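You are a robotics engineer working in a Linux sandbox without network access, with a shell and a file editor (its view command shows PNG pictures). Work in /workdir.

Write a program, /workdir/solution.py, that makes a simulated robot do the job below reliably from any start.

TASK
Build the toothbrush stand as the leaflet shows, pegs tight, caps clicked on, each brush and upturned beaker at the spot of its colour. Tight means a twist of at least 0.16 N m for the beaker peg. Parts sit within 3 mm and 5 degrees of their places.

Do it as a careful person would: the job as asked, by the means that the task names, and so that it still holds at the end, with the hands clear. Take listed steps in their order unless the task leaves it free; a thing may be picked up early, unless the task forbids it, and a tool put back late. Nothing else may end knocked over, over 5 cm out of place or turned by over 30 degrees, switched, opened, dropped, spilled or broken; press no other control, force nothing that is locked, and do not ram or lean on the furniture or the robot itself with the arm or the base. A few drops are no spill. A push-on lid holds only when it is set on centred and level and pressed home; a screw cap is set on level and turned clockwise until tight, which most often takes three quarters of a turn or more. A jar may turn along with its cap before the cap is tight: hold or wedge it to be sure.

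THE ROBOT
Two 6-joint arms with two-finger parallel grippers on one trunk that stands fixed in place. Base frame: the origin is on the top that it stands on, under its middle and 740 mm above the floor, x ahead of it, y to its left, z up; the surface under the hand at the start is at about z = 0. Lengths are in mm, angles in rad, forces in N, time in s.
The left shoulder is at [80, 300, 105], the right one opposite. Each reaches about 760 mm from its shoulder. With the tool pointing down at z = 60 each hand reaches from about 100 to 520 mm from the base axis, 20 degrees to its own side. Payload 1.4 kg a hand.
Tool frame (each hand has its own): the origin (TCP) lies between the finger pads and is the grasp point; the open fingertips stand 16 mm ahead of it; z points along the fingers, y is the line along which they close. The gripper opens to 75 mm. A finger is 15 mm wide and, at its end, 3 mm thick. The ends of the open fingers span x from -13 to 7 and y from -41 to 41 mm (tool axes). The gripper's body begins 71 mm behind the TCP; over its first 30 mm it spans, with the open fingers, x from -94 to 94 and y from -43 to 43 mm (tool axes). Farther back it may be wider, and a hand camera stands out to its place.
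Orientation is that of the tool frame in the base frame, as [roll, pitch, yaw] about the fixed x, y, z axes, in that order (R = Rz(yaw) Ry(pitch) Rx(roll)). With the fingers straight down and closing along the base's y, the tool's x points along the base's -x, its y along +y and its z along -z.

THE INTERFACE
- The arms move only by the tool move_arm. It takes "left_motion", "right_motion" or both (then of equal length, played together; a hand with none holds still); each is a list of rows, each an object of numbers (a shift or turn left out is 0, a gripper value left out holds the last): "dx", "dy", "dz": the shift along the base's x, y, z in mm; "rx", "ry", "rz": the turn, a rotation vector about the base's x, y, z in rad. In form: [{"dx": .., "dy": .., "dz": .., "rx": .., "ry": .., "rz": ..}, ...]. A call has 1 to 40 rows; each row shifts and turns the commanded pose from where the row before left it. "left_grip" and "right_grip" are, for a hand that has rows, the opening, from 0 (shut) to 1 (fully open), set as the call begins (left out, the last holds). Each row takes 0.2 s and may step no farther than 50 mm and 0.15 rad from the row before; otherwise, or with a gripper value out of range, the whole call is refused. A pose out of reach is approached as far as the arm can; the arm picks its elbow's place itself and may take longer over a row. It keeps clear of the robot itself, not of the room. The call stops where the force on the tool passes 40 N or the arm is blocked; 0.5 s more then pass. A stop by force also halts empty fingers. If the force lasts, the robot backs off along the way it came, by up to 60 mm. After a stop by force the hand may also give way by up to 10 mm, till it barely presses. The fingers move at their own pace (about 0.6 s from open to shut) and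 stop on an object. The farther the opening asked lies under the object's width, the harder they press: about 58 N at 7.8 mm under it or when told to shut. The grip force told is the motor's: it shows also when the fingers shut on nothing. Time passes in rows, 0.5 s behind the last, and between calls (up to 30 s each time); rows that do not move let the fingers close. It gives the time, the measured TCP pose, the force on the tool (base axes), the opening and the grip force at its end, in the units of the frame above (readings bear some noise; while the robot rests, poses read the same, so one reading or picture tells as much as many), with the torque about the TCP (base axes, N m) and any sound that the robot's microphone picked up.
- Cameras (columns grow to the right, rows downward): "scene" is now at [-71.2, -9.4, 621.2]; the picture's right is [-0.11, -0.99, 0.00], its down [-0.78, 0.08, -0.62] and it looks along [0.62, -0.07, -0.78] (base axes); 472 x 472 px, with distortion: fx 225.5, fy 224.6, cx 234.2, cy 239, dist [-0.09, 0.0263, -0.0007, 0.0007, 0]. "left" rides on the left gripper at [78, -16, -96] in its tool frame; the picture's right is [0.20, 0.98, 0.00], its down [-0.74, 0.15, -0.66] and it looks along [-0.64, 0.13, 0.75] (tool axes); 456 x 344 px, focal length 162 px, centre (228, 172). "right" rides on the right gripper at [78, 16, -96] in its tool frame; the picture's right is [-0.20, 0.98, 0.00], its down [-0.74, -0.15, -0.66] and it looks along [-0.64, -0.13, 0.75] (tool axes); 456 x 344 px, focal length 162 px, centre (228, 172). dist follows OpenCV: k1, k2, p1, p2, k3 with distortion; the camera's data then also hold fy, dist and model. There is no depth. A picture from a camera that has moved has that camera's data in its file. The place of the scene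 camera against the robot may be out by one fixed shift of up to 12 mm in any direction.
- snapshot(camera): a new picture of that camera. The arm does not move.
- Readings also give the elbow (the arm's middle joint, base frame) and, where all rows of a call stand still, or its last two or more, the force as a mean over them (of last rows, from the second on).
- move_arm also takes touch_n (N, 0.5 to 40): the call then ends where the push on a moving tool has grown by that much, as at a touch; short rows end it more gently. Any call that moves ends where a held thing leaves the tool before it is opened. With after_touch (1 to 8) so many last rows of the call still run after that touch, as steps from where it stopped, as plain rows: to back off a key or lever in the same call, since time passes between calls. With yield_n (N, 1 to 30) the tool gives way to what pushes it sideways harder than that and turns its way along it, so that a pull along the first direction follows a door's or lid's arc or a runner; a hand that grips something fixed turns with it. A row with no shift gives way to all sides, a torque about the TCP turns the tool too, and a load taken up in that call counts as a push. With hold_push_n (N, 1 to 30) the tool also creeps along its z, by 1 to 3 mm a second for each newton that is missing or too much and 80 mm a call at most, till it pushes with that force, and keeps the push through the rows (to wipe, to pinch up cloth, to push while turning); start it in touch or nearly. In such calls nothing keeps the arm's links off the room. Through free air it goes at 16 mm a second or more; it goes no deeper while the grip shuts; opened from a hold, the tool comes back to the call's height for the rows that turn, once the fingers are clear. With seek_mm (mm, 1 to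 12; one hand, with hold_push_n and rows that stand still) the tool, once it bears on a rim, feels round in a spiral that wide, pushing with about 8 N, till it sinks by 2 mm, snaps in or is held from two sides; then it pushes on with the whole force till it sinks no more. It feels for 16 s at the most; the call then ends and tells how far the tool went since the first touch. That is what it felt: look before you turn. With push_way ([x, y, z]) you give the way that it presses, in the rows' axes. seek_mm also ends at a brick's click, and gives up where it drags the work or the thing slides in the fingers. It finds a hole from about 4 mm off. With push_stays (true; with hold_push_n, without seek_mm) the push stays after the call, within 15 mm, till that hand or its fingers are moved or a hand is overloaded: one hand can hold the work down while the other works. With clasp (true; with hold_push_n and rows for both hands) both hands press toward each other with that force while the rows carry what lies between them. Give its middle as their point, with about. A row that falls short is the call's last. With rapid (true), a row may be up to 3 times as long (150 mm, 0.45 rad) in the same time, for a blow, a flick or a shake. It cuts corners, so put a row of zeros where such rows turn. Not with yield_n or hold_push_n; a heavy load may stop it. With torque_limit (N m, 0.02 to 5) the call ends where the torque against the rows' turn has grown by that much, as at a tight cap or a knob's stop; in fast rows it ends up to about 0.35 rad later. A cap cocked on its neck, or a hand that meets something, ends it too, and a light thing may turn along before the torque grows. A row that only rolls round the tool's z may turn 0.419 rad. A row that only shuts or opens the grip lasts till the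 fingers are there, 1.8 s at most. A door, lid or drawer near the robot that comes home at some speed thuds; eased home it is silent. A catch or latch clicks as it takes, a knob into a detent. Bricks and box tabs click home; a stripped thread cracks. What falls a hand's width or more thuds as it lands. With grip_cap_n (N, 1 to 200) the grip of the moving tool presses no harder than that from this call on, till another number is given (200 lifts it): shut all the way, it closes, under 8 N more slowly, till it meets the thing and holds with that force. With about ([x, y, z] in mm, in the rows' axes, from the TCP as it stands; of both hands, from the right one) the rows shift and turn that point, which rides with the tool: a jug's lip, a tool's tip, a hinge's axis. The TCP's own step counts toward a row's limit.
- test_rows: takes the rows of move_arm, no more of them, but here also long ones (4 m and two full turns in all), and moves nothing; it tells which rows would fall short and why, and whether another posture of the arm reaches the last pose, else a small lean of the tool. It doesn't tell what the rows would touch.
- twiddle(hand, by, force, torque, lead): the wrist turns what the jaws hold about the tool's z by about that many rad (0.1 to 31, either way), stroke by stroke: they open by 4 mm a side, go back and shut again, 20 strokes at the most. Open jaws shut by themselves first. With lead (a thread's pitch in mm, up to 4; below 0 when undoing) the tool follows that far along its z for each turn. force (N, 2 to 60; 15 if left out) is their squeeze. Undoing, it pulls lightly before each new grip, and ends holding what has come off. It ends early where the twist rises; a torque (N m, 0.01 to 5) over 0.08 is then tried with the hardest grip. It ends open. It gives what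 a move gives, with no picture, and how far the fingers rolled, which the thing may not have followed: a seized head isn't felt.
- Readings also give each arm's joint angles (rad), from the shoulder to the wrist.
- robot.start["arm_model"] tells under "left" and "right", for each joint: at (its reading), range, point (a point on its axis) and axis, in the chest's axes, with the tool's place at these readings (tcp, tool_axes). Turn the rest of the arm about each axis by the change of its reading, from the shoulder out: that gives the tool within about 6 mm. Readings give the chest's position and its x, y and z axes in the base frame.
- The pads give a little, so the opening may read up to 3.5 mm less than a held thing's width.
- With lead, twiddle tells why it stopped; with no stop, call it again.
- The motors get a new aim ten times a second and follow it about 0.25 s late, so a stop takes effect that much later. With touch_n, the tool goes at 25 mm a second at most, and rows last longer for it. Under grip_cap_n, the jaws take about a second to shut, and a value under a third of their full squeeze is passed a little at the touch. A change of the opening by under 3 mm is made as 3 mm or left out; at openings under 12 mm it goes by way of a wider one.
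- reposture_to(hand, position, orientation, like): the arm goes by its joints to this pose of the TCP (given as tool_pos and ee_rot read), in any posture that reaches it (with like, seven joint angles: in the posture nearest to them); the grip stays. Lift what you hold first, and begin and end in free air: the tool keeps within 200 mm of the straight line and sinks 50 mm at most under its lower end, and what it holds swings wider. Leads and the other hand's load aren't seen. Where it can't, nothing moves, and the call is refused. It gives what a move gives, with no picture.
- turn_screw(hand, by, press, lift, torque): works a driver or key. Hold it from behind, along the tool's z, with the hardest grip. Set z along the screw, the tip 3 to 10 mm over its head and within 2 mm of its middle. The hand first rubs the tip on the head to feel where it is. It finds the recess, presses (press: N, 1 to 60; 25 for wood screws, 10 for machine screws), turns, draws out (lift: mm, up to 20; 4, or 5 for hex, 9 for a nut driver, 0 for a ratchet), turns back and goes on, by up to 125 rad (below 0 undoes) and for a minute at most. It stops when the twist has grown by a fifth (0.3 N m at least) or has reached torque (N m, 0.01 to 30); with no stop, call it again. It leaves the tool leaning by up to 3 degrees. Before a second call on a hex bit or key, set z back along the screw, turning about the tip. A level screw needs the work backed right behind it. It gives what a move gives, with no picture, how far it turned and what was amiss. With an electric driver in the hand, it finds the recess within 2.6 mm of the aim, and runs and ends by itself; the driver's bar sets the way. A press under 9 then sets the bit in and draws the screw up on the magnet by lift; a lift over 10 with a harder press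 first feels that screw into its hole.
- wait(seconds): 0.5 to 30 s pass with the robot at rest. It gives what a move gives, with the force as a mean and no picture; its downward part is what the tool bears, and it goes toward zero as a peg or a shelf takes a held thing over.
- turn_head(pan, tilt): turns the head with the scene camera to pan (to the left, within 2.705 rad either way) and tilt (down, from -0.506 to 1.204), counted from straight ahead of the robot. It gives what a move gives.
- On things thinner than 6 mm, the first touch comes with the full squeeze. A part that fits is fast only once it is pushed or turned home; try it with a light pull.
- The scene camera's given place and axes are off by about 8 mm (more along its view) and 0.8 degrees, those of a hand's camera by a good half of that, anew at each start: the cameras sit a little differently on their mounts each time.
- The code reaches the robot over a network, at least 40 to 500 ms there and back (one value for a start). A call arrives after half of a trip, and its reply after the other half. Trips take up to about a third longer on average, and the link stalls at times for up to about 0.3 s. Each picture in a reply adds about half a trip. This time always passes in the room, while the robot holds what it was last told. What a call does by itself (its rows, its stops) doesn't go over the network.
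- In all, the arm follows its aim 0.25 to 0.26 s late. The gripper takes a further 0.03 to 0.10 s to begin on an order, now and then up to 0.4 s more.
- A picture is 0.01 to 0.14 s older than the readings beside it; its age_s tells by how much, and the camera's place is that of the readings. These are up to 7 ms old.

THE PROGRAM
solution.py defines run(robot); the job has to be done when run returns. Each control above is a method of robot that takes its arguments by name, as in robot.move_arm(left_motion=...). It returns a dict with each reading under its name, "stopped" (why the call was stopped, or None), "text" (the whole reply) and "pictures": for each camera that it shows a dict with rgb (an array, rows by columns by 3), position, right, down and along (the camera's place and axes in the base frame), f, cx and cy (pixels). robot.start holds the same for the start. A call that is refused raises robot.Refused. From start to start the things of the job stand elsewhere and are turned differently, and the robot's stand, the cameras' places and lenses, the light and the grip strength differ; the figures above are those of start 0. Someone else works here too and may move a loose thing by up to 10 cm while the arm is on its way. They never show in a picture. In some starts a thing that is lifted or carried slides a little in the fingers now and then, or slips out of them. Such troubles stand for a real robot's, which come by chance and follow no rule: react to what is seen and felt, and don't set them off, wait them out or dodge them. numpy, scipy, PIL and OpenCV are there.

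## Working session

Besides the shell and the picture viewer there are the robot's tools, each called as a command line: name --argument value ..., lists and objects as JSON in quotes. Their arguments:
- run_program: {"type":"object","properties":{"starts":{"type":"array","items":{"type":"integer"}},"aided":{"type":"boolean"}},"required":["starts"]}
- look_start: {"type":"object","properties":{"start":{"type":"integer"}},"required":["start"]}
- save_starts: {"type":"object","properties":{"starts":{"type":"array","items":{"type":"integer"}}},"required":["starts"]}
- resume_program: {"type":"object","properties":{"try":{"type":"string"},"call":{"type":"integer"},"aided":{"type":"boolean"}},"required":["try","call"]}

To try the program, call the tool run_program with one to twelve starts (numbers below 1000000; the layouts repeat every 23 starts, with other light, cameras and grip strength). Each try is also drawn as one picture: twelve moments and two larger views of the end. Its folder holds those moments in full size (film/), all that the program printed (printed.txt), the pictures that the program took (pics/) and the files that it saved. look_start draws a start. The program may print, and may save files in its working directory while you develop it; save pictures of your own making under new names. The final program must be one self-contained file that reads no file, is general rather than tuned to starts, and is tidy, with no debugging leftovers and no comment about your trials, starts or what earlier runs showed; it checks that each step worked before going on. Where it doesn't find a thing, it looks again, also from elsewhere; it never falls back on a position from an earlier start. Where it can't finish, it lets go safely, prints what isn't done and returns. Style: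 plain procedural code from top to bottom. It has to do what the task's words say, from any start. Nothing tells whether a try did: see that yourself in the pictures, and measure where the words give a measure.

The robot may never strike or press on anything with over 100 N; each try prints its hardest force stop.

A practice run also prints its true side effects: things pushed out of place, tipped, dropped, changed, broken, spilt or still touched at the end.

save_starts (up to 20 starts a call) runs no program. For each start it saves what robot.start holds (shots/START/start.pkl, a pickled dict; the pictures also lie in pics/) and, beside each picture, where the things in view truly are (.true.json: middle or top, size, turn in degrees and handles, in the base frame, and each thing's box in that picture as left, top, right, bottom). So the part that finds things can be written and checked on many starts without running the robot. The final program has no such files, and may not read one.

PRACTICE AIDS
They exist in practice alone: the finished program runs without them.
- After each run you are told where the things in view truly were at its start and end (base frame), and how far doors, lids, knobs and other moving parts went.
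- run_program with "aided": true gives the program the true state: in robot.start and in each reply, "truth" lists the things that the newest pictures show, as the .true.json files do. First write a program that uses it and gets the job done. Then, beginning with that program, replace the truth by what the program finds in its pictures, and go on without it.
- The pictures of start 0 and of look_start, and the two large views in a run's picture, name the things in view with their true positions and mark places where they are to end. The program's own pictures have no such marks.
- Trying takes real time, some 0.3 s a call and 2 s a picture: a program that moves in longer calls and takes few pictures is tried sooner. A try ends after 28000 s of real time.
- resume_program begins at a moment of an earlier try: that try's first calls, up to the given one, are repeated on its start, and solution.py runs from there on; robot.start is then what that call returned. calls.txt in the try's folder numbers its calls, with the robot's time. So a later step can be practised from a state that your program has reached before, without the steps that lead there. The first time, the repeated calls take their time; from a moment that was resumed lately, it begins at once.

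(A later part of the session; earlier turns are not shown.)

run_program --starts '[38,40,46,50,59,60,62,66]'

```text
start 38: the program ran to its end; ended at 1533 s after 710 calls; force stops 0; side effects: none; picture: runs/029_start38/film.png
truly, at the start (base frame, mm): drip dish middle [440.0, 222.0, 10.0], turned 122.0 degrees; brush bridge middle [253.0, 20.0, 6.0], turned -6.0 degrees; bamboo post middle [510.0, 329.0, 65.0], turned -135.0 degrees; bamboo post middle [470.0, 289.0, 65.0], turned -135.0 degrees; green beaker middle [-153.0, 21.0, 43.0], turned -87.0 degrees; orange beaker middle [-54.0, 103.0, 43.0], turned 30.0 degrees; red toothbrush middle [78.0, -85.0, 97.0], turned -135.0 degrees; yellow toothbrush middle [21.0, -141.0, 97.0], turned -135.0 degrees; pink toothbrush middle [106.0, -57.0, 97.0], turned -135.0 degrees; black toothbrush middle [49.0, -113.0, 97.0], turned -135.0 degrees; post cap middle [269.0, 397.0, 9.0], turned -65.0 degrees; beaker peg middle [360.0, 496.0, 16.0], turned 87.0 degrees; post cap middle [294.0, 433.0, 9.0], turned 34.0 degrees; beaker peg middle [597.0, 338.0, 16.0], turned -47.0 degrees; stand foot middle [211.0, 199.0, 16.0], turned -135.0 degrees; shower gel bottle middle [151.0, -490.0, 88.0], turned -130.0 degrees
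truly, at the end (base frame, mm): drip dish middle [210.0, 200.0, 24.0], turned -135.0 degrees; brush bridge middle [210.0, 200.0, 106.0], turned 45.0 degrees; bamboo post middle [149.0, 139.0, 65.0], turned -135.0 degrees; bamboo post middle [271.0, 260.0, 65.0], turned -45.0 degrees; green beaker middle [313.0, 301.0, 76.0], turned -115.0 degrees; orange beaker middle [107.0, 96.0, 76.0], turned -10.0 degrees; red toothbrush middle [246.0, 242.0, 110.0], turned -135.0 degrees; yellow toothbrush middle [219.0, 215.0, 110.0], turned -127.0 degrees; pink toothbrush middle [196.0, 190.0, 110.0], turned -136.0 degrees; black toothbrush middle [167.0, 165.0, 110.0], turned -137.0 degrees; post cap middle [271.0, 260.0, 121.0], turned -109.0 degrees; post cap middle [149.0, 139.0, 121.0], turned -79.0 degrees; stand foot middle [210.0, 199.0, 16.0], turned -135.0 degrees; leaflet middle [563.0, -24.0, 133.0], turned -136.0 degrees
truly, parts that move: shower gel bottle flip lid turns from 0 (shut) to 150 (open) degrees: -0 at the start, -0 to -0 on the way, -0 at the end
s not where it was
move peg white left tilt -68 cost 15.0 [270. 400.   0.] t=397
move peg white left tilt 0 cost 8.1 [316. 300.  21.] t=444
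move peg white left tilt -45 cost 14.8 [150. 490.   0.] t=623
move peg white left tilt 0 cost 8.2 [112.  94.  21.] t=674
move beaker green left tilt -30 cost 7.7 [317. 300.  33.] t=866
placed beaker green [ 0.5 -0.4  0.3] 0.011 yaw -1.58 q 0.90 t=946
move beaker orange left tilt 38 cost 8.4 [112.  94.  33.] t=953
placed beaker orange [-0.2 -1.1  0.7] 0.003 yaw -3.14 q 0.97 t=1011
move brush pink right tilt 52 cost 9.0 [202. 184.  17.] t=1019
placed brush pink [-1.1  0.7 -0.1] 0.017 yaw 0.07 q 0.84 t=1078
move brush red right tilt 68 cost 12.1 [252. 235.  17.] t=1078
placed brush red [ 0.5  1.7 -0.1] 0.034 yaw -0.03 q 0.91 t=1145
move brush dark left tilt 60 cost 16.1 [113. -62.   5.] t=1145
move brush dark right tilt 45 cost 9.3 [176. 158.  17.] t=1212
placed brush dark [-0.2  0.7  0. ] 0.010 yaw -0.07 q 0.77 t=1275
move brush yellow left tilt 60 cost 16.2 [113. -62.   5.] t=1275
move brush yellow right tilt 60 cost 9.5 [227. 210.  17.] t=1326
placed brush yellow [ 1.1 -1.8 -0.2] 0.006 yaw 0.13 q 0.95 t=1383
placed beaker green [0.7 1.2 0.6] 0.021 yaw -1.55 q 0.75 t=1387
placed beaker orange [-0.9 -0.8  1. ] 0.005 yaw 3.12 q 0.90 t=1387
placed brush red [-1.4  2.2 -1. ] 0.008 yaw -0.04 q 0.92 t=1387
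placed brush yellow [ 0.2 -1.7 -0.2] 0.016 yaw 0.06 q 0.90 t=1387
placed brush pink [-1.5  1.6 -1.2] 0.011 yaw -0.08 q 0.70 t=1387
placed brush dark [-0.8  2.2 -0.4] 0.009 yaw -0.22 q 0.86 t=1387
placed brush dark [-0.8  2.5 -0.4] 0.005 yaw -0.22 q 0.92 t=1392
Setback: the brush does not sit right
move brush dark right tilt 52 cost 10.5 [176. 159.  17.] t=1392
Setback: the brush is not in its place
Setback: no way to take the brush to its place
Setback: no way to take the brush to its place
Setback: no way to take the brush to its place
move brush dark right tilt 52 cost 12.6 [176. 158.  17.] t=1436
Setback: the brush lies elsewhere than thought
move brush dark right tilt 68 cost 13.3 [176. 158.  17.] t=1444
placed brush dark [-1.3 -1.9 -0.2] 0.037 yaw -0.16 q 0.92 t=1485
placed brush dark [-0.6 -0.8 -0.2] 0.041 yaw -0.20 q 0.86 t=1490
Setback: the brush does not sit right
move brush dark right tilt 45 cost 13.2 [176. 159.  17.] t=1490
placed brush dark [-3.  -2.6 -0.2] 0.036 yaw 0.06 q 0.89 t=1528
placed brush dark [-1.2 -2.3 -0.2] 0.037 yaw 0.07 q 0.86 t=1533
Setback: the brush does not sit right
ABORT
END t=1533 cpu=261

start 40: the program ran to its end; ended at 1367 s after 605 calls; force stops 0; side effects: none; picture: runs/029_start40/film.png
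truly, at the start (base frame, mm): drip dish middle [325.0, -211.0, 10.0], turned 82.0 degrees; brush bridge middle [467.0, -373.0, 6.0], turned -63.0 degrees; bamboo post middle [328.0, 193.0, 65.0], turned -90.0 degrees; bamboo post middle [328.0, 137.0, 65.0], turned -90.0 degrees; green beaker middle [331.0, -560.0, 43.0], turned -29.0 degrees; orange beaker middle [196.0, -399.0, 43.0], turned 96.0 degrees; red toothbrush middle [315.0, -405.0, 97.0], turned -90.0 degrees; yellow toothbrush middle [315.0, -485.0, 97.0], turned -90.0 degrees; pink toothbrush middle [315.0, -365.0, 97.0], turned -90.0 degrees; black toothbrush middle [315.0, -445.0, 97.0], turned -90.0 degrees; post cap middle [104.0, -6.0, 9.0], turned 160.0 degrees; beaker peg middle [230.0, 222.0, 16.0], turned -23.0 degrees; post cap middle [355.0, 19.0, 9.0], turned -4.0 degrees; beaker peg middle [422.0, 228.0, 16.0], turned -36.0 degrees; mouthwash bottle middle [653.0, 420.0, 107.0], turned -95.0 degrees; lid middle [653.0, 420.0, 202.0], turned -95.0 degrees
truly, at the end (base frame, mm): drip dish middle [208.0, -111.0, 24.0], turned 90.0 degrees; brush bridge middle [208.0, -110.0, 106.0], turned 90.0 degrees; bamboo post middle [208.0, -196.0, 65.0], turned -90.0 degrees; bamboo post middle [208.0, -24.0, 65.0], turned -90.0 degrees; green beaker middle [209.0, 35.0, 76.0], turned 149.0 degrees; orange beaker middle [208.0, -257.0, 76.0], turned 25.0 degrees; red toothbrush middle [204.0, -56.0, 110.0], turned -91.0 degrees; yellow toothbrush middle [205.0, -93.0, 110.0], turned -91.0 degrees; pink toothbrush middle [203.0, -128.0, 110.0], turned -89.0 degrees; black toothbrush middle [207.0, -167.0, 110.0], turned -90.0 degrees; post cap middle [208.0, -24.0, 121.0], turned 72.0 degrees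; post cap middle [208.0, -196.0, 121.0], turned -45.0 degrees; lid middle [653.0, 420.0, 202.0], turned -95.0 degrees; stand foot middle [208.0, -110.0, 16.0], turned -90.0 degrees
truly, parts that move: shower gel bottle flip lid turns from 0 (shut) to 150 (open) degrees: -0 at the start, -0 to -0 on the way, -0 at the end
.0065271398558
move dish white right tilt -15 cost 7.1 [ 199. -105.   15.] t=96
placed dish white [ 0.6  0.5 -0.1] 0.006 yaw -3.14 q 0.98 t=146
move post wood left tilt 0 cost 5.6 [199. -19.   8.] t=146
placed post wood [ 0.  -0.3  0.1] 0.005 yaw 0.00 q 0.94 t=187
move post wood left tilt 30 cost 6.0 [ 199. -191.    8.] t=187
placed post wood [-0.   0.1  0.1] 0.008 yaw -0.00 q 0.97 t=223
move bridge wood right tilt 0 cost 6.7 [ 199. -105.  101.] t=223
moved bridge [ 458. -368.    6.] [ 393. -388.    6.]
Setback: the bridge lies elsewhere than thought
move bridge wood right tilt 15 cost 7.0 [ 199. -105.  101.] t=238
placed bridge wood [ 1.3 -1.  -0.3] 0.003 yaw -0.00 q 0.95 t=271
move cap dark right tilt 0 cost 7.5 [ 199. -192.  113.] t=271
clicked True -1.3
move cap dark right tilt -15 cost 7.5 [199. -20. 113.] t=337
clicked True -2.0
move peg white right tilt -105 cost 21.7 [360. -63.  14.] t=378
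move peg white right tilt 60 cost 14.7 [ 420. -170.    0.] t=428
move peg white right tilt 0 cost 8.3 [199.  40.  21.] t=465
move peg white left tilt -45 cost 15.2 [300. -20.   0.] t=637
move peg white right tilt 0 cost 8.4 [ 200. -251.   21.] t=688
move beaker green right tilt 15 cost 7.9 [200.  40.  33.] t=866
placed beaker green [ 0.4 -0.2  0.5] 0.003 yaw 2.88 q 0.94 t=930
move beaker orange right tilt 22 cost 8.5 [ 200. -251.   32.] t=937
placed beaker orange [ 0.  -1.7  0.6] 0.002 yaw -0.27 q 0.96 t=987
move brush yellow right tilt 52 cost 8.9 [200. -87.  18.] t=995
placed brush yellow [-2.  -0.1 -0.2] 0.027 yaw -0.02 q 0.93 t=1059
move brush dark right tilt 45 cost 10.1 [ 200. -160.   18.] t=1066
placed brush dark [-1.4  2.  -0.1] 0.004 yaw 0.01 q 0.94 t=1147
move brush red right tilt 68 cost 10.6 [199. -52.  18.] t=1154
placed brush red [-1.2  0.9 -0.4] 0.008 yaw -0.00 q 0.92 t=1246
move brush pink right tilt 68 cost 10.5 [ 200. -124.   17.] t=1252
placed brush pink [-2.   0.9 -0.4] 0.007 yaw -0.03 q 0.89 t=1317
placed beaker green [ 1.1 -0.2  0.7] 0.009 yaw 2.93 q 0.97 t=1348
placed beaker orange [ 0.7 -1.1  0.8] 0.005 yaw -0.27 q 1.00 t=1348
placed brush red [-0.8  0.8 -1.2] 0.008 yaw -0.03 q 1.00 t=1348
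placed brush yellow [ 0.3 -0.5 -2.6] 0.009 yaw 0.01 q 0.88 t=1348
placed brush pink [-2.3  0.9 -0.5] 0.005 yaw -0.06 q 0.91 t=1348
placed brush dark [ 2.4 -2.3 -1.9] 0.074 yaw 0.00 q 0.94 t=1348
placed brush dark [ 3.  -2.7 -1.9] 0.075 yaw -0.01 q 0.96 t=1362
The dark brush sits off centre, out of the hands' reach.
The stand is built.
END t=1367 cpu=178

start 46: the program ran to its end; ended at 1525 s after 699 calls; force stops 0; side effects: none; picture: runs/029_start46/film.png
truly, at the start (base frame, mm): drip dish middle [486.0, 249.0, 10.0], turned 94.0 degrees; brush bridge middle [436.0, -156.0, 6.0], turned 128.0 degrees; bamboo post middle [378.0, 243.0, 65.0], turned -90.0 degrees; bamboo post middle [378.0, 187.0, 65.0], turned -90.0 degrees; green beaker middle [374.0, -525.0, 43.0], turned -119.0 degrees; orange beaker middle [231.0, -334.0, 43.0], turned 126.0 degrees; red toothbrush middle [365.0, -355.0, 97.0], turned -90.0 degrees; yellow toothbrush middle [362.0, -434.0, 97.0], turned -79.0 degrees; pink toothbrush middle [365.0, -315.0, 97.0], turned -90.0 degrees; black toothbrush middle [365.0, -395.0, 97.0], turned -90.0 degrees; post cap middle [132.0, 37.0, 9.0], turned 167.0 degrees; beaker peg middle [163.0, 344.0, 16.0], turned 74.0 degrees; post cap middle [181.0, 238.0, 9.0], turned 179.0 degrees; beaker peg middle [375.0, 317.0, 16.0], turned -45.0 degrees; mouthwash bottle middle [703.0, 470.0, 107.0], turned -95.0 degrees; lid middle [703.0, 470.0, 202.0], turned -95.0 degrees
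truly, at the end (base frame, mm): drip dish middle [258.0, -60.0, 24.0], turned 90.0 degrees; brush bridge middle [258.0, -60.0, 106.0], turned -90.0 degrees; bamboo post middle [258.0, -146.0, 65.0], turned 180.0 degrees; bamboo post middle [258.0, 26.0, 65.0], turned -90.0 degrees; green beaker middle [258.0, 85.0, 76.0], turned -46.0 degrees; orange beaker middle [257.0, -206.0, 76.0], turned 127.0 degrees; red toothbrush middle [253.0, -7.0, 110.0], turned -91.0 degrees; yellow toothbrush middle [254.0, -42.0, 110.0], turned -89.0 degrees; pink toothbrush middle [253.0, -77.0, 110.0], turned -86.0 degrees; black toothbrush middle [255.0, -113.0, 110.0], turned -88.0 degrees; post cap middle [258.0, -146.0, 121.0], turned 117.0 degrees; post cap middle [258.0, 26.0, 121.0], turned -11.0 degrees
truly, parts that move: shower gel bottle flip lid turns from 0 (shut) to 150 (open) degrees: -0 at the start, -0 to -0 on the way, -0 at the end
ck: the fingers did not close on the peg
move peg white right tilt -38 cost 15.6 [ 270. -500.    0.] t=637
move peg white right tilt 0 cost 8.4 [ 264. -202.   20.] t=694
move beaker orange right tilt -22 cost 7.3 [ 264. -202.   32.] t=872
placed beaker orange [ 1.2  1.4 -1.4] 0.010 yaw -2.10 q 0.93 t=927
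move beaker green right tilt 22 cost 7.8 [263.  89.  33.] t=935
placed beaker green [ 0.2 -0.6  0.5] 0.004 yaw -2.36 q 0.97 t=993
move brush yellow right tilt 45 cost 8.4 [263. -39.  18.] t=1000
placed brush yellow [-1.5  0.3 -0.1] 0.007 yaw -0.01 q 0.90 t=1062
move brush dark right tilt 52 cost 9.3 [ 263. -111.   18.] t=1069
placed brush dark [ 0.3 -1.8 -0. ] 0.001 yaw -0.04 q 1.00 t=1145
move brush pink right tilt 52 cost 9.3 [263. -75.  18.] t=1151
placed brush pink [ 0.4 -1.8 -0.2] 0.008 yaw -0.07 q 0.96 t=1219
move brush red right tilt 52 cost 9.1 [263.  -3.  18.] t=1226
placed brush red [-1.3 -0.1 -0.1] 0.007 yaw -0.05 q 0.94 t=1299
placed beaker green [ 0.3 -0.7  0.7] 0.003 yaw -2.40 q 0.91 t=1326
placed beaker orange [2.4 1.7 0.7] 0.005 yaw -2.08 q 0.99 t=1326
placed beaker orange [2.4 1.7 0.7] 0.005 yaw -2.07 q 0.99 t=1329
Setback: the beaker does not sit right
move beaker orange right tilt 15 cost 9.2 [ 263. -202.   33.] t=1329
placed beaker orange [-0.3 -1.   0.4] 0.006 yaw -2.08 q 0.98 t=1364
placed beaker green [ 0.2 -0.8  0.6] 0.004 yaw -2.41 q 0.93 t=1390
placed beaker orange [-0.3 -0.7  0.4] 0.009 yaw -2.08 q 0.97 t=1390
placed brush red [-1.  -0.4 -0.7] 0.004 yaw -0.03 q 0.92 t=1390
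placed brush yellow [-1.8 -3.  -2.2] 0.046 yaw -0.10 q 0.88 t=1390
placed brush yellow [-1.6 -2.7 -2.2] 0.045 yaw -0.12 q 0.88 t=1393
Setback: the brush does not sit right
move brush yellow right tilt 60 cost 11.8 [264. -39.  17.] t=1393
placed brush yellow [-1.5 -2.4 -0.4] 0.032 yaw -0.03 q 0.90 t=1445
placed brush yellow [-1.7 -2.7 -0.4] 0.033 yaw -0.05 q 0.93 t=1463
Setback: the brush does not sit right
move brush yellow left tilt 52 cost 10.9 [263. -39.  18.] t=1463
placed brush yellow [-0.4 -0.6 -0.2] 0.003 yaw -0.06 q 0.91 t=1500
placed beaker green [ 0.5 -0.6  0.6] 0.007 yaw -2.46 q 0.88 t=1520
placed beaker orange [-0.5 -0.8  0.8] 0.005 yaw -2.05 q 0.91 t=1520
placed brush red [-0.9 -1.1 -2.1] 0.002 yaw -0.05 q 0.79 t=1520
placed brush yellow [-0.1 -0.9 -0.2] 0.014 yaw -0.03 q 0.82 t=1520
placed brush pink [-1.4  0.3 -2.1] 0.006 yaw 0.07 q 0.62 t=1520
placed brush dark [ 0.5  0.2 -1.8] 0.007 yaw 0.03 q 0.88 t=1520
The stand is built.
END t=1525 cpu=223

start 50: the program ran to its end; ended at 1412 s after 635 calls; force stops 0; side effects: none; picture: runs/029_start50/film.png
truly, at the start (base frame, mm): drip dish middle [472.0, 175.0, 10.0], turned 97.0 degrees; brush bridge middle [154.0, -294.0, 6.0], turned -95.0 degrees; bamboo post middle [378.0, 243.0, 65.0], turned -90.0 degrees; bamboo post middle [378.0, 187.0, 65.0], turned -90.0 degrees; green beaker middle [248.0, -439.0, 43.0], turned 159.0 degrees; orange beaker middle [269.0, -347.0, 43.0], turned -136.0 degrees; red toothbrush middle [365.0, -355.0, 97.0], turned -90.0 degrees; yellow toothbrush middle [364.0, -435.0, 97.0], turned -107.0 degrees; pink toothbrush middle [365.0, -315.0, 97.0], turned -90.0 degrees; black toothbrush middle [365.0, -395.0, 97.0], turned -90.0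 degrees; post cap middle [351.0, 55.0, 9.0], turned 62.0 degrees; beaker peg middle [271.0, 399.0, 16.0], turned -99.0 degrees; post cap middle [93.0, 178.0, 9.0], turned 59.0 degrees; beaker peg middle [392.0, 308.0, 16.0], turned -21.0 degrees; mouthwash bottle middle [703.0, 470.0, 107.0], turned -95.0 degrees; lid middle [703.0, 470.0, 202.0], turned -95.0 degrees
truly, at the end (base frame, mm): drip dish middle [258.0, -60.0, 24.0], turned 90.0 degrees; brush bridge middle [258.0, -60.0, 106.0], turned 90.0 degrees; bamboo post middle [258.0, -146.0, 65.0], turned 179.0 degrees; bamboo post middle [258.0, 26.0, 65.0], turned -90.0 degrees; green beaker middle [259.0, 86.0, 76.0], turned 56.0 degrees; orange beaker middle [259.0, -205.0, 76.0], turned 18.0 degrees; red toothbrush middle [254.0, -8.0, 110.0], turned -89.0 degrees; yellow toothbrush middle [254.0, -44.0, 110.0], turned -90.0 degrees; pink toothbrush middle [254.0, -77.0, 110.0], turned -92.0 degrees; black toothbrush middle [254.0, -114.0, 110.0], turned -89.0 degrees; post cap middle [258.0, -146.0, 121.0], turned 127.0 degrees; post cap middle [258.0, 26.0, 121.0], turned -51.0 degrees
truly, parts that move: shower gel bottle flip lid turns from 0 (shut) to 150 (open) degrees: -0 at the start, -0 to -0 on the way, -0 at the end
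 -80.   0.] t=584
moved peg [275. 404.  18.] [275. 398.  16.]
Setback: the peg lies elsewhere than thought
move peg white left tilt 60 cost 14.5 [150. -50.   0.] t=608
move peg white right tilt 0 cost 8.2 [ 262. -206.   20.] t=656
move beaker green right tilt -15 cost 7.6 [262.  85.  33.] t=838
moved beaker [ 252. -440.   41.] [ 252. -442.   41.]
placed beaker green [ 0.3 -0.1 -0.1] 0.003 yaw 2.88 q 0.95 t=908
move beaker orange right tilt -30 cost 7.5 [ 262. -206.   32.] t=908
Setback: the beaker is not where it was
move beaker orange right tilt 120 cost 17.0 [ 131. -136.   28.] t=923
moved beaker [ 284. -359.   26.] [ 272. -346.   41.]
Setback: the beaker lies elsewhere than thought
move beaker orange right tilt -30 cost 7.5 [ 262. -206.   32.] t=940
Setback: the beaker is not where it was
move beaker orange right tilt -30 cost 7.4 [ 262. -206.   32.] t=947
Setback: the beaker is not where it was
move beaker orange right tilt -30 cost 7.4 [ 262. -206.   32.] t=951
Setback: the beaker is not where it was
move beaker orange right tilt -30 cost 7.4 [ 262. -206.   32.] t=955
Setback: the beaker is not where it was
move beaker orange right tilt 7 cost 7.6 [ 262. -206.   32.] t=959
placed beaker orange [ 0.7 -0.4  0.4] 0.003 yaw 2.63 q 0.97 t=1019
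move brush yellow right tilt 60 cost 8.6 [262. -43.  18.] t=1026
placed brush yellow [-2.2 -1.6 -0.3] 0.029 yaw -0.06 q 0.93 t=1086
placed brush yellow [-2.  -1.5 -0.2] 0.027 yaw -0.06 q 0.94 t=1104
Setback: the brush does not sit right
move brush yellow right tilt 30 cost 8.0 [261. -43.  18.] t=1104
placed brush yellow [-0.6 -1.2 -0.1] 0.013 yaw -0.02 q 0.95 t=1154
move brush dark right tilt 52 cost 9.5 [ 262. -115.   18.] t=1160
moved brush [ 261. -118.  107.] [ 259. -116.  107.]
placed brush dark [-1.3 -1.9 -0.1] 0.002 yaw -0.06 q 0.98 t=1234
move brush pink right tilt 52 cost 9.5 [262. -79.  18.] t=1240
placed brush pink [-1.2  0.4 -0.1] 0.004 yaw -0.06 q 0.90 t=1297
move brush red right tilt 68 cost 10.2 [261.  -7.  18.] t=1303
placed brush red [-0.8 -1.6 -0.3] 0.004 yaw -0.05 q 0.95 t=1379
placed beaker green [ 0.7 -0.3  0.5] 0.003 yaw 2.85 q 0.97 t=1408
placed beaker orange [0.7 0.1 0.8] 0.009 yaw 2.63 q 0.96 t=1408
placed brush red [-0.5 -1.3 -0.3] 0.008 yaw -0.03 q 0.88 t=1408
placed brush yellow [-0.7 -1.8 -1.8] 0.004 yaw 0.00 q 0.88 t=1408
placed brush pink [-0.2  1.9 -1.2] 0.011 yaw -0.06 q 0.80 t=1408
placed brush dark [-1.1 -0.5 -1.2] 0.008 yaw -0.03 q 0.86 t=1408
The stand is built.
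END t=1412 cpu=200

start 59: the program ran to its end; ended at 1427 s after 609 calls; force stops 0; side effects: none; picture: runs/029_start59/film.png
truly, at the start (base frame, mm): drip dish middle [35.0, 117.0, 10.0], turned 39.0 degrees; brush bridge middle [380.0, -121.0, 6.0], turned -74.0 degrees; bamboo post middle [378.0, 243.0, 65.0], turned -90.0 degrees; bamboo post middle [378.0, 187.0, 65.0], turned -90.0 degrees; green beaker middle [208.0, -315.0, 43.0], turned 106.0 degrees; orange beaker middle [295.0, -307.0, 43.0], turned -90.0 degrees; red toothbrush middle [365.0, -355.0, 97.0], turned -90.0 degrees; yellow toothbrush middle [365.0, -435.0, 97.0], turned -90.0 degrees; pink toothbrush middle [365.0, -315.0, 97.0], turned -90.0 degrees; black toothbrush middle [365.0, -395.0, 97.0], turned -90.0 degrees; post cap middle [368.0, 101.0, 9.0], turned 178.0 degrees; beaker peg middle [176.0, 242.0, 16.0], turned 137.0 degrees; post cap middle [270.0, 176.0, 9.0], turned -121.0 degrees; beaker peg middle [482.0, 231.0, 16.0], turned -46.0 degrees; leaflet middle [591.0, -99.0, 133.0], turned -103.0 degrees; stand foot middle [258.0, -60.0, 16.0], turned -90.0 degrees
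truly, at the end (base frame, mm): drip dish middle [258.0, -59.0, 24.0], turned 90.0 degrees; brush bridge middle [258.0, -59.0, 106.0], turned -90.0 degrees; bamboo post middle [258.0, -146.0, 65.0], turned 180.0 degrees; bamboo post middle [258.0, 26.0, 65.0], turned -90.0 degrees; green beaker middle [257.0, 84.0, 76.0], turned 140.0 degrees; orange beaker middle [258.0, -204.0, 76.0], turned -81.0 degrees; red toothbrush middle [254.0, -5.0, 110.0], turned -92.0 degrees; yellow toothbrush middle [253.0, -40.0, 110.0], turned -96.0 degrees; pink toothbrush middle [253.0, -79.0, 110.0], turned -96.0 degrees; black toothbrush middle [253.0, -114.0, 110.0], turned -90.0 degrees; post cap middle [258.0, -146.0, 121.0], turned 123.0 degrees; beaker peg middle [258.0, -205.0, 68.0], turned -77.0 degrees; post cap middle [258.0, 26.0, 121.0], turned -148.0 degrees
truly, parts that move: shower gel bottle flip lid turns from 0 (shut) to 150 (open) degrees: -0 at the start, -0 to -0 on the way, -0 at the end
  113.] t=319
clicked True -1.3
move peg white left tilt 68 cost 15.0 [150. -50.   0.] t=364
move peg white right tilt 0 cost 8.3 [ 259. -200.   20.] t=422
moved peg [150. -51.  47.] [150. -52.  47.]
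Setback: the peg lies elsewhere than thought
move peg white right tilt 0 cost 8.3 [ 259. -200.   20.] t=442
move peg white left tilt -45 cost 15.1 [270. 220.   0.] t=612
move peg white left tilt 0 cost 8.5 [260.  91.  21.] t=668
move beaker orange right tilt -30 cost 8.1 [ 259. -199.   33.] t=842
placed beaker orange [-0.5  1.7 -1.6] 0.001 yaw -0.00 q 0.99 t=906
move beaker green right tilt 22 cost 8.6 [261.  91.  32.] t=913
placed beaker green [-0.7 -0.9  0.5] 0.003 yaw 0.53 q 0.88 t=968
move brush yellow right tilt 60 cost 8.6 [260. -36.  17.] t=974
placed brush yellow [-1.7  1.3 -0.5] 0.002 yaw -0.14 q 0.94 t=1042
move brush dark right tilt 52 cost 9.4 [ 259. -108.   18.] t=1049
placed brush dark [ 0.9 -0.1 -0.2] 0.001 yaw -0.05 q 0.91 t=1117
move brush pink right tilt 52 cost 9.6 [259. -72.  17.] t=1124
placed brush pink [-1.3  0.  -0.2] 0.012 yaw -0.05 q 0.93 t=1189
move brush red right tilt 52 cost 9.0 [260.  -0.  17.] t=1195
placed brush red [-0.8  1.  -0.2] 0.002 yaw -0.04 q 0.91 t=1263
placed beaker green [ 0.1 -1.5  0.5] 0.009 yaw 0.49 q 0.93 t=1290
placed beaker orange [0.6 0.8 0.8] 0.006 yaw 0.00 q 0.97 t=1290
placed brush red [-0.8  1.1 -0.3] 0.006 yaw -0.03 q 0.93 t=1290
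placed brush yellow [-1.4  1.3 -2. ] 0.007 yaw -0.13 q 0.94 t=1290
placed brush pink [-0.9 -0.1 -1.4] 0.005 yaw -0.06 q 0.91 t=1290
placed brush dark [-2.2 -2.7 -1.6] 0.043 yaw -0.06 q 0.97 t=1290
placed brush dark [-1.9 -2.8 -1.6] 0.044 yaw -0.05 q 0.84 t=1294
Setback: the brush does not sit right
move brush dark right tilt 60 cost 12.6 [ 260. -108.   17.] t=1294
placed brush dark [-1.7  2.4 -0.1] 0.046 yaw 0.02 q 0.91 t=1328
placed brush dark [-2.1  2.5 -0.1] 0.049 yaw 0.02 q 0.93 t=1347
Setback: the brush does not sit right
move brush dark right tilt 52 cost 11.9 [ 259. -108.   17.] t=1347
placed brush dark [-1.8  0.1 -0.1] 0.003 yaw -0.01 q 0.95 t=1397
placed beaker green [-0.1 -1.8  0.6] 0.003 yaw 0.48 q 1.00 t=1422
placed beaker orange [0.9 1.  0.7] 0.006 yaw -0.02 q 0.94 t=1422
placed brush red [-0.1  0.9 -1.7] 0.005 yaw -0.05 q 0.94 t=1422
placed brush yellow [-1.4  1.4 -2.2] 0.004 yaw -0.15 q 0.91 t=1422
placed brush pink [-1.4 -1.3 -2. ] 0.005 yaw -0.13 q 0.89 t=1422
placed brush dark [-1.7  0.1 -0.2] 0.002 yaw -0.05 q 0.94 t=1422
The stand is built.
END t=1427 cpu=186

start 60: the program ran to its end; ended at 1743 s after 713 calls; force stops 0; side effects: none; picture: runs/029_start60/film.png
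truly, at the start (base frame, mm): drip dish middle [433.0, -20.0, 10.0], turned 96.0 degrees; brush bridge middle [435.0, -197.0, 6.0], turned 37.0 degrees; bamboo post middle [378.0, 193.0, 65.0], turned -90.0 degrees; bamboo post middle [378.0, 137.0, 65.0], turned -90.0 degrees; green beaker middle [232.0, -540.0, 43.0], turned -82.0 degrees; orange beaker middle [185.0, -387.0, 43.0], turned -138.0 degrees; red toothbrush middle [365.0, -405.0, 97.0], turned -90.0 degrees; yellow toothbrush middle [365.0, -485.0, 97.0], turned -90.0 degrees; pink toothbrush middle [363.0, -367.0, 97.0], turned -75.0 degrees; black toothbrush middle [365.0, -445.0, 97.0], turned -90.0 degrees; post cap middle [218.0, 103.0, 9.0], turned 0.0 degrees; beaker peg middle [263.0, 320.0, 16.0], turned -148.0 degrees; post cap middle [103.0, 118.0, 9.0], turned 29.0 degrees; beaker peg middle [502.0, 249.0, 16.0], turned 153.0 degrees; mouthwash bottle middle [703.0, 420.0, 107.0], turned -95.0 degrees; stand foot middle [258.0, -110.0, 16.0], turned -90.0 degrees
truly, at the end (base frame, mm): drip dish middle [258.0, -110.0, 24.0], turned 90.0 degrees; brush bridge middle [258.0, -110.0, 106.0], turned 90.0 degrees; bamboo post middle [258.0, -196.0, 65.0], turned -90.0 degrees; bamboo post middle [258.0, -24.0, 65.0], turned -90.0 degrees; green beaker middle [259.0, 37.0, 76.0], turned 135.0 degrees; orange beaker middle [257.0, -255.0, 76.0], turned -125.0 degrees; red toothbrush middle [254.0, -55.0, 110.0], turned -91.0 degrees; yellow toothbrush middle [253.0, -92.0, 110.0], turned -91.0 degrees; pink toothbrush middle [253.0, -127.0, 110.0], turned -92.0 degrees; black toothbrush middle [253.0, -164.0, 110.0], turned -89.0 degrees; post cap middle [258.0, -196.0, 121.0], turned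 -80.0 degrees; post cap middle [258.0, -24.0, 121.0], turned 74.0 degrees; stand foot middle [258.0, -110.0, 16.0], turned -90.0 degrees; lid middle [703.0, 420.0, 202.0], turned -95.0 degrees
truly, parts that move: shower gel bottle flip lid turns from 0 (shut) to 150 (open) degrees: -0 at the start, -0 to -0 on the way, -0 at the end
ght tilt 0 cost 6.7 [ 255. -105.  101.] t=269
Setback: the bridge slipped out of the fingers
move bridge wood right tilt 15 cost 6.9 [ 255. -105.  101.] t=300
Setback: the bridge slipped out of the fingers
move bridge wood right tilt 0 cost 7.3 [ 257. -105.  100.] t=321
placed bridge wood [-0.7 -0.6 -0.2] 0.011 yaw -0.00 q 0.99 t=384
move cap dark right tilt 0 cost 7.4 [ 257. -191.  112.] t=384
clicked True -2.0
move cap dark left tilt 0 cost 7.4 [256. -19. 113.] t=438
clicked True -2.6
move peg white left tilt 105 cost 21.7 [364.  -3.  14.] t=536
move peg white right tilt -52 cost 15.0 [360.  40.   0.] t=583
move peg white right tilt 0 cost 8.4 [ 256. -250.   19.] t=628
move peg white left tilt 52 cost 14.8 [480. 190.   0.] t=825
move peg white left tilt 0 cost 8.6 [256.  40.  20.] t=877
move beaker green right tilt -15 cost 7.4 [256.  41.  32.] t=1086
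placed beaker green [-0.1  1.7 -0. ] 0.012 yaw -1.06 q 0.97 t=1149
move beaker orange right tilt -30 cost 7.3 [ 257. -250.   33.] t=1149
placed beaker orange [ 2.3  2.  -1.6] 0.022 yaw 3.14 q 0.94 t=1227
placed beaker orange [ 3.8 -0.5 -0.7] 0.013 yaw -3.14 q 0.96 t=1248
Setback: the beaker does not sit right
move beaker orange right tilt 7 cost 9.2 [ 256. -250.   32.] t=1248
placed beaker orange [-0.8 -0.6  0.5] 0.005 yaw -2.09 q 0.96 t=1300
move brush yellow right tilt 60 cost 8.7 [256. -87.  17.] t=1308
placed brush yellow [-0.8  0.5 -0.4] 0.003 yaw 0.41 q 0.94 t=1390
placed brush yellow [-1.3  0.8 -0.4] 0.003 yaw 0.38 q 0.92 t=1408
Setback: the brush does not sit right
move brush yellow right tilt 30 cost 7.9 [256. -87.  17.] t=1408
placed brush yellow [-0.5  0.2 -0.1] 0.007 yaw -0.03 q 0.88 t=1460
move brush dark right tilt 52 cost 9.5 [ 256. -159.   17.] t=1468
placed brush dark [-1.3 -0.4 -0.1] 0.003 yaw -0.04 q 0.96 t=1549
move brush red right tilt 68 cost 10.5 [256. -51.  17.] t=1557
placed brush red [-0.2  0.5 -0.4] 0.004 yaw -0.02 q 0.89 t=1629
move brush pink right tilt 52 cost 8.7 [ 256. -123.   17.] t=1636
placed brush pink [-2.   1.  -0.2] 0.004 yaw -0.02 q 0.89 t=1707
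placed beaker green [1.3 1.4 0.7] 0.005 yaw -1.06 q 0.94 t=1737
placed beaker orange [-0.5 -0.3  0.8] 0.006 yaw -2.06 q 0.97 t=1737
placed brush red [ 0.   0.7 -1.2] 0.003 yaw -0.07 q 0.97 t=1737
placed brush yellow [-1.3  0.1 -2.1] 0.005 yaw -0.11 q 0.91 t=1737
placed brush pink [-2.3  0.8 -0.3] 0.002 yaw -0.05 q 0.83 t=1737
placed brush dark [-1.6  0.  -1.3] 0.002 yaw 0.00 q 0.94 t=1737
The stand is built.
END t=1742 cpu=184

start 62: the program ran to its end; ended at 1659 s after 776 calls; force stops 0; side effects: none; picture: runs/029_start62/film.png
truly, at the start (base frame, mm): drip dish middle [125.0, -48.0, 10.0], turned -52.0 degrees; brush bridge middle [409.0, -111.0, 6.0], turned -66.0 degrees; bamboo post middle [378.0, 193.0, 65.0], turned -90.0 degrees; bamboo post middle [378.0, 137.0, 65.0], turned -90.0 degrees; green beaker middle [96.0, -540.0, 43.0], turned -87.0 degrees; orange beaker middle [221.0, -389.0, 43.0], turned -11.0 degrees; red toothbrush middle [365.0, -405.0, 97.0], turned -90.0 degrees; yellow toothbrush middle [365.0, -485.0, 97.0], turned -90.0 degrees; pink toothbrush middle [365.0, -365.0, 97.0], turned -90.0 degrees; black toothbrush middle [365.0, -445.0, 97.0], turned -90.0 degrees; post cap middle [436.0, 34.0, 9.0], turned -22.0 degrees; beaker peg middle [215.0, 277.0, 16.0], turned -52.0 degrees; post cap middle [141.0, 196.0, 9.0], turned -159.0 degrees; beaker peg middle [341.0, 366.0, 16.0], turned -83.0 degrees; mouthwash bottle middle [703.0, 420.0, 107.0], turned -95.0 degrees; leaflet middle [609.0, -62.0, 133.0], turned -91.0 degrees
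truly, at the end (base frame, mm): drip dish middle [257.0, -111.0, 24.0], turned 90.0 degrees; brush bridge middle [258.0, -111.0, 106.0], turned -90.0 degrees; bamboo post middle [258.0, -197.0, 65.0], turned -90.0 degrees; bamboo post middle [258.0, -25.0, 65.0], turned -90.0 degrees; green beaker middle [257.0, 35.0, 76.0], turned 68.0 degrees; orange beaker middle [257.0, -256.0, 76.0], turned 128.0 degrees; red toothbrush middle [253.0, -57.0, 110.0], turned -94.0 degrees; yellow toothbrush middle [254.0, -92.0, 110.0], turned -93.0 degrees; pink toothbrush middle [252.0, -127.0, 110.0], turned -91.0 degrees; black toothbrush middle [253.0, -165.0, 110.0], turned -89.0 degrees; post cap middle [258.0, -197.0, 121.0], turned 77.0 degrees; post cap middle [258.0, -25.0, 121.0], turned 45.0 degrees; stand foot middle [258.0, -110.0, 16.0], turned -90.0 degrees; lid middle [703.0, 420.0, 202.0], turned -95.0 degrees
truly, parts that move: shower gel bottle flip lid turns from 0 (shut) to 150 (open) degrees: -0 at the start, -0 to -0 on the way, -0 at the end
  0.6 -0.1] 0.008 yaw -0.05 q 0.86 t=1164
move brush pink right tilt 52 cost 9.3 [ 247. -129.   17.] t=1170
placed brush pink [ 0.3  0.2 -0.2] 0.004 yaw -0.04 q 0.81 t=1233
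move brush dark right tilt 52 cost 9.7 [ 247. -165.   17.] t=1239
placed brush dark [-1.4  0.2 -0.2] 0.003 yaw -0.07 q 0.95 t=1301
move brush red right tilt 52 cost 9.0 [248. -57.  17.] t=1307
placed brush red [-0.4 -2.  -0.1] 0.005 yaw -0.03 q 0.95 t=1368
placed beaker green [-1.1  0.1  0.7] 0.007 yaw 1.01 q 0.94 t=1398
placed beaker orange [-0.3  0.   0.7] 0.004 yaw -2.91 q 1.00 t=1398
placed brush red [-0.6 -2.2 -0.2] 0.004 yaw -0.02 q 0.93 t=1398
placed brush yellow [-2.5 -2.7 -1.9] 0.038 yaw 0.01 q 0.88 t=1398
placed brush yellow [-2.5 -2.4 -1.9] 0.041 yaw 0.01 q 0.81 t=1402
Setback: the brush does not sit right
move brush yellow right tilt 60 cost 12.2 [248. -93.  17.] t=1402
placed brush yellow [-0.6 -1.6 -0.4] 0.012 yaw -0.03 q 0.96 t=1437
placed beaker green [-1.   0.   0.7] 0.008 yaw 1.06 q 0.93 t=1463
placed beaker orange [-0.7  0.1  0.7] 0.007 yaw -2.90 q 1.00 t=1463
placed brush red [-1.4  2.3 -1.8] 0.042 yaw -0.06 q 0.96 t=1463
placed brush red [-2.1  1.5 -1.8] 0.043 yaw -0.05 q 0.93 t=1467
Setback: the brush does not sit right
move brush red left tilt 52 cost 10.9 [248. -57.  17.] t=1467
Setback: the brush is not in its place
move brush red left tilt 60 cost 10.8 [248. -57.  17.] t=1502
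Setback: the brush lies elsewhere than thought
move brush red left tilt 60 cost 12.5 [248. -57.  17.] t=1516
placed brush red [-0.6 -0.3 -0.2] 0.008 yaw -0.05 q 0.91 t=1564
placed beaker green [-1.   0.2  0.7] 0.007 yaw 1.06 q 0.90 t=1584
placed beaker orange [-0.5 -0.2  0.8] 0.005 yaw -2.86 q 0.98 t=1584
placed brush red [-0.8 -0.2 -0.3] 0.007 yaw -0.08 q 0.93 t=1584
placed brush yellow [ 3.  -2.6 -1.8] 0.077 yaw 0.07 q 0.88 t=1584
placed brush yellow [ 3.3 -2.5 -1.8] 0.078 yaw 0.09 q 0.93 t=1588
Setback: the brush does not sit right
move brush yellow left tilt 68 cost 13.4 [247. -93.  17.] t=1588
placed brush yellow [-0.4  0.7 -0.5] 0.000 yaw -0.14 q 0.94 t=1633
placed beaker green [-0.8  0.1  0.6] 0.007 yaw 1.12 q 0.93 t=1654
placed beaker orange [-0.8 -0.   0.8] 0.001 yaw -2.89 q 0.97 t=1654
placed brush red [-1.  -0.9 -1.7] 0.007 yaw -0.10 q 0.89 t=1654
placed brush yellow [-0.3  0.2 -0.5] 0.004 yaw -0.13 q 0.76 t=1654
placed brush pink [-1.9  0.8 -2.3] 0.005 yaw 0.01 q 0.88 t=1654
placed brush dark [-1.7 -0.  -1.8] 0.004 yaw -0.01 q 1.00 t=1654
The stand is built.
END t=1659 cpu=206

start 66: the program ran to its end; ended at 1736 s after 850 calls; force stops 0; side effects: none; picture: runs/029_start66/film.png
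truly, at the start (base frame, mm): drip dish middle [455.0, -53.0, 10.0], turned -65.0 degrees; brush bridge middle [359.0, -199.0, 6.0], turned -86.0 degrees; bamboo post middle [378.0, 193.0, 65.0], turned -90.0 degrees; bamboo post middle [378.0, 137.0, 65.0], turned -90.0 degrees; green beaker middle [242.0, -504.0, 43.0], turned 94.0 degrees; orange beaker middle [194.0, -374.0, 43.0], turned -180.0 degrees; red toothbrush middle [365.0, -405.0, 97.0], turned -90.0 degrees; yellow toothbrush middle [365.0, -485.0, 97.0], turned -90.0 degrees; pink toothbrush middle [365.0, -365.0, 97.0], turned -90.0 degrees; black toothbrush middle [365.0, -445.0, 97.0], turned -90.0 degrees; post cap middle [331.0, 58.0, 9.0], turned -177.0 degrees; beaker peg middle [181.0, 204.0, 16.0], turned 163.0 degrees; post cap middle [433.0, 126.0, 9.0], turned -133.0 degrees; beaker peg middle [408.0, 296.0, 16.0], turned -170.0 degrees; mouthwash bottle middle [703.0, 420.0, 107.0], turned -95.0 degrees; leaflet middle [636.0, -30.0, 133.0], turned -86.0 degrees
truly, at the end (base frame, mm): drip dish middle [257.0, -110.0, 24.0], turned -90.0 degrees; brush bridge middle [257.0, -110.0, 106.0], turned -90.0 degrees; bamboo post middle [257.0, -196.0, 65.0], turned -90.0 degrees; bamboo post middle [257.0, -24.0, 65.0], turned -90.0 degrees; green beaker middle [256.0, 35.0, 76.0], turned -113.0 degrees; orange beaker middle [258.0, -256.0, 76.0], turned 139.0 degrees; red toothbrush middle [252.0, -57.0, 110.0], turned -88.0 degrees; yellow toothbrush middle [254.0, -92.0, 110.0], turned -89.0 degrees; pink toothbrush middle [252.0, -127.0, 110.0], turned -94.0 degrees; black toothbrush middle [252.0, -163.0, 110.0], turned -85.0 degrees; post cap middle [257.0, -196.0, 121.0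], turned -176.0 degrees; post cap middle [257.0, -24.0, 121.0], turned -137.0 degrees; stand foot middle [257.0, -110.0, 16.0], turned -90.0 degrees; lid middle [703.0, 420.0, 202.0], turned -95.0 degrees
truly, parts that move: shower gel bottle flip lid turns from 0 (shut) to 150 (open) degrees: -0 at the start, -0 to -0 on the way, -0 at the end
9 [247. -92.  18.] t=1109
placed brush yellow [-2.3  2.6 -0.1] 0.035 yaw -0.03 q 0.92 t=1153
placed brush yellow [-2.1  2.4 -0.1] 0.035 yaw -0.07 q 0.85 t=1170
Setback: the brush does not sit right
move brush yellow right tilt 45 cost 9.1 [247. -92.  18.] t=1170
placed brush yellow [-2.  -0.8 -0.2] 0.032 yaw -0.02 q 0.84 t=1209
move brush dark right tilt 52 cost 9.4 [ 247. -164.   18.] t=1215
placed brush dark [-2.1  1.2 -0.1] 0.031 yaw -0.01 q 0.93 t=1276
placed brush dark [-2.1  1.5 -0.2] 0.031 yaw -0.03 q 0.97 t=1294
Setback: the brush does not sit right
move brush dark right tilt 30 cost 9.2 [ 247. -164.   18.] t=1294
placed brush dark [ 0.9  0.7 -0. ] 0.005 yaw -0.02 q 0.94 t=1333
move brush pink right tilt 52 cost 9.5 [ 247. -128.   18.] t=1339
placed brush pink [-2.4  2.5 -0.2] 0.044 yaw -0.03 q 0.90 t=1401
placed brush pink [-2.9  2.8 -0.3] 0.042 yaw -0.01 q 0.79 t=1411
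Setback: the brush does not sit right
move brush pink right tilt 60 cost 12.3 [ 248. -128.   17.] t=1411
placed brush pink [-0.1 -1.2 -0.3] 0.002 yaw -0.06 q 0.94 t=1440
move brush red right tilt 68 cost 10.3 [247. -56.  18.] t=1447
placed brush red [-1.4  2.2 -0.4] 0.027 yaw -0.04 q 0.92 t=1519
placed brush red [-1.9  2.4 -0.4] 0.028 yaw -0.02 q 1.00 t=1530
Setback: the brush does not sit right
move brush red left tilt 52 cost 10.6 [247. -56.  18.] t=1530
Setback: the brush is not in its place
Setback: no way to take the brush to its place
move brush red left tilt 60 cost 11.0 [247. -56.  18.] t=1588
placed brush red [-1.8 -2.  -2.6] 0.001 yaw -0.09 q 0.84 t=1650
placed beaker green [-0.1 -0.1  0.5] 0.004 yaw 0.54 q 0.95 t=1670
placed beaker orange [ 0.5 -0.4  0.9] 0.008 yaw -1.04 q 0.90 t=1670
placed brush red [-1.9 -2.2 -1.9] 0.002 yaw -0.06 q 0.85 t=1670
placed brush yellow [ 1.7  2.2 -2.9] 0.063 yaw -0.07 q 0.82 t=1670
placed brush yellow [ 2.4  2.6 -2.9] 0.063 yaw -0.08 q 0.91 t=1674
Setback: the brush does not sit right
move brush yellow right tilt 68 cost 13.7 [247. -92.  17.] t=1674
placed brush yellow [-0.5  0.  -0.5] 0.006 yaw -0.06 q 0.97 t=1705
placed beaker green [-0.4  0.   0.5] 0.000 yaw 0.48 q 0.97 t=1732
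placed beaker orange [ 0.5 -0.5  0.9] 0.007 yaw -1.03 q 0.97 t=1732
placed brush red [-1.6 -0.7 -3.3] 0.007 yaw -0.06 q 0.94 t=1732
placed brush yellow [-0.4 -0.2 -0.7] 0.005 yaw -0.11 q 0.83 t=1732
placed brush pink [-2.4  1.1 -1.9] 0.008 yaw -0.15 q 0.84 t=1732
placed brush dark [-1.9  1.1 -2.1] 0.008 yaw 0.09 q 0.77 t=1732
The stand is built.
END t=1736 cpu=235
```

```bash
cd /workdir; for d in runs/029_*; do echo $d $(ls -l --time-style=full-iso $d/log.txt $d/cp_*.pkl | awk '{print $7}' | sort | sed -n '1p;$p'); done
```

```text
runs/029_start38 07:23:30.710501766 08:48:56.176130504
runs/029_start40 07:24:01.347751925 08:33:29.810313189
runs/029_start46 07:23:20.125790501 08:44:19.110284030
runs/029_start50 07:23:04.213872757 08:35:34.002429160
runs/029_start59 07:23:00.986843550 08:36:57.702303853
runs/029_start60 07:23:56.594643888 08:53:24.914259519
runs/029_start62 07:23:56.802500595 08:52:45.862261272
runs/029_start66 07:22:49.671089222 08:56:56.326250024
```

```bash
cd /workdir; for d in runs/029_*; do echo == $d; grep -h "Setback" $d/printed.txt | sort | uniq -c; done
```

```text
== runs/029_start38
      3 Setback: no way to take the brush to its place
      3 Setback: the brush does not sit right
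      1 Setback: the brush is not in its place
      1 Setback: the brush lies elsewhere than thought
      2 Setback: the peg is not where it was
== runs/029_start40
      1 Setback: the bridge lies elsewhere than thought
== runs/029_start46
      1 Setback: the beaker does not sit right
      2 Setback: the brush does not sit right
      1 Setback: the fingers did not close on the peg
      1 Setback: the peg lies elsewhere than thought
== runs/029_start50
      5 Setback: the beaker is not where it was
      1 Setback: the beaker lies elsewhere than thought
      1 Setback: the brush does not sit right
      1 Setback: the peg lies elsewhere than thought
== runs/029_start59
      1 Setback: the bridge lies elsewhere than thought
      2 Setback: the brush does not sit right
      1 Setback: the peg lies elsewhere than thought
== runs/029_start60
      1 Setback: the beaker does not sit right
      2 Setback: the bridge slipped out of the fingers
      1 Setback: the brush does not sit right
      1 Setback: the dish lies elsewhere than thought
== runs/029_start62
      4 Setback: the brush does not sit right
      1 Setback: the brush is not in its place
      1 Setback: the brush lies elsewhere than thought
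== runs/029_start66
      1 Setback: no way to take the brush to its place
      6 Setback: the brush does not sit right
      1 Setback: the brush is not in its place
```

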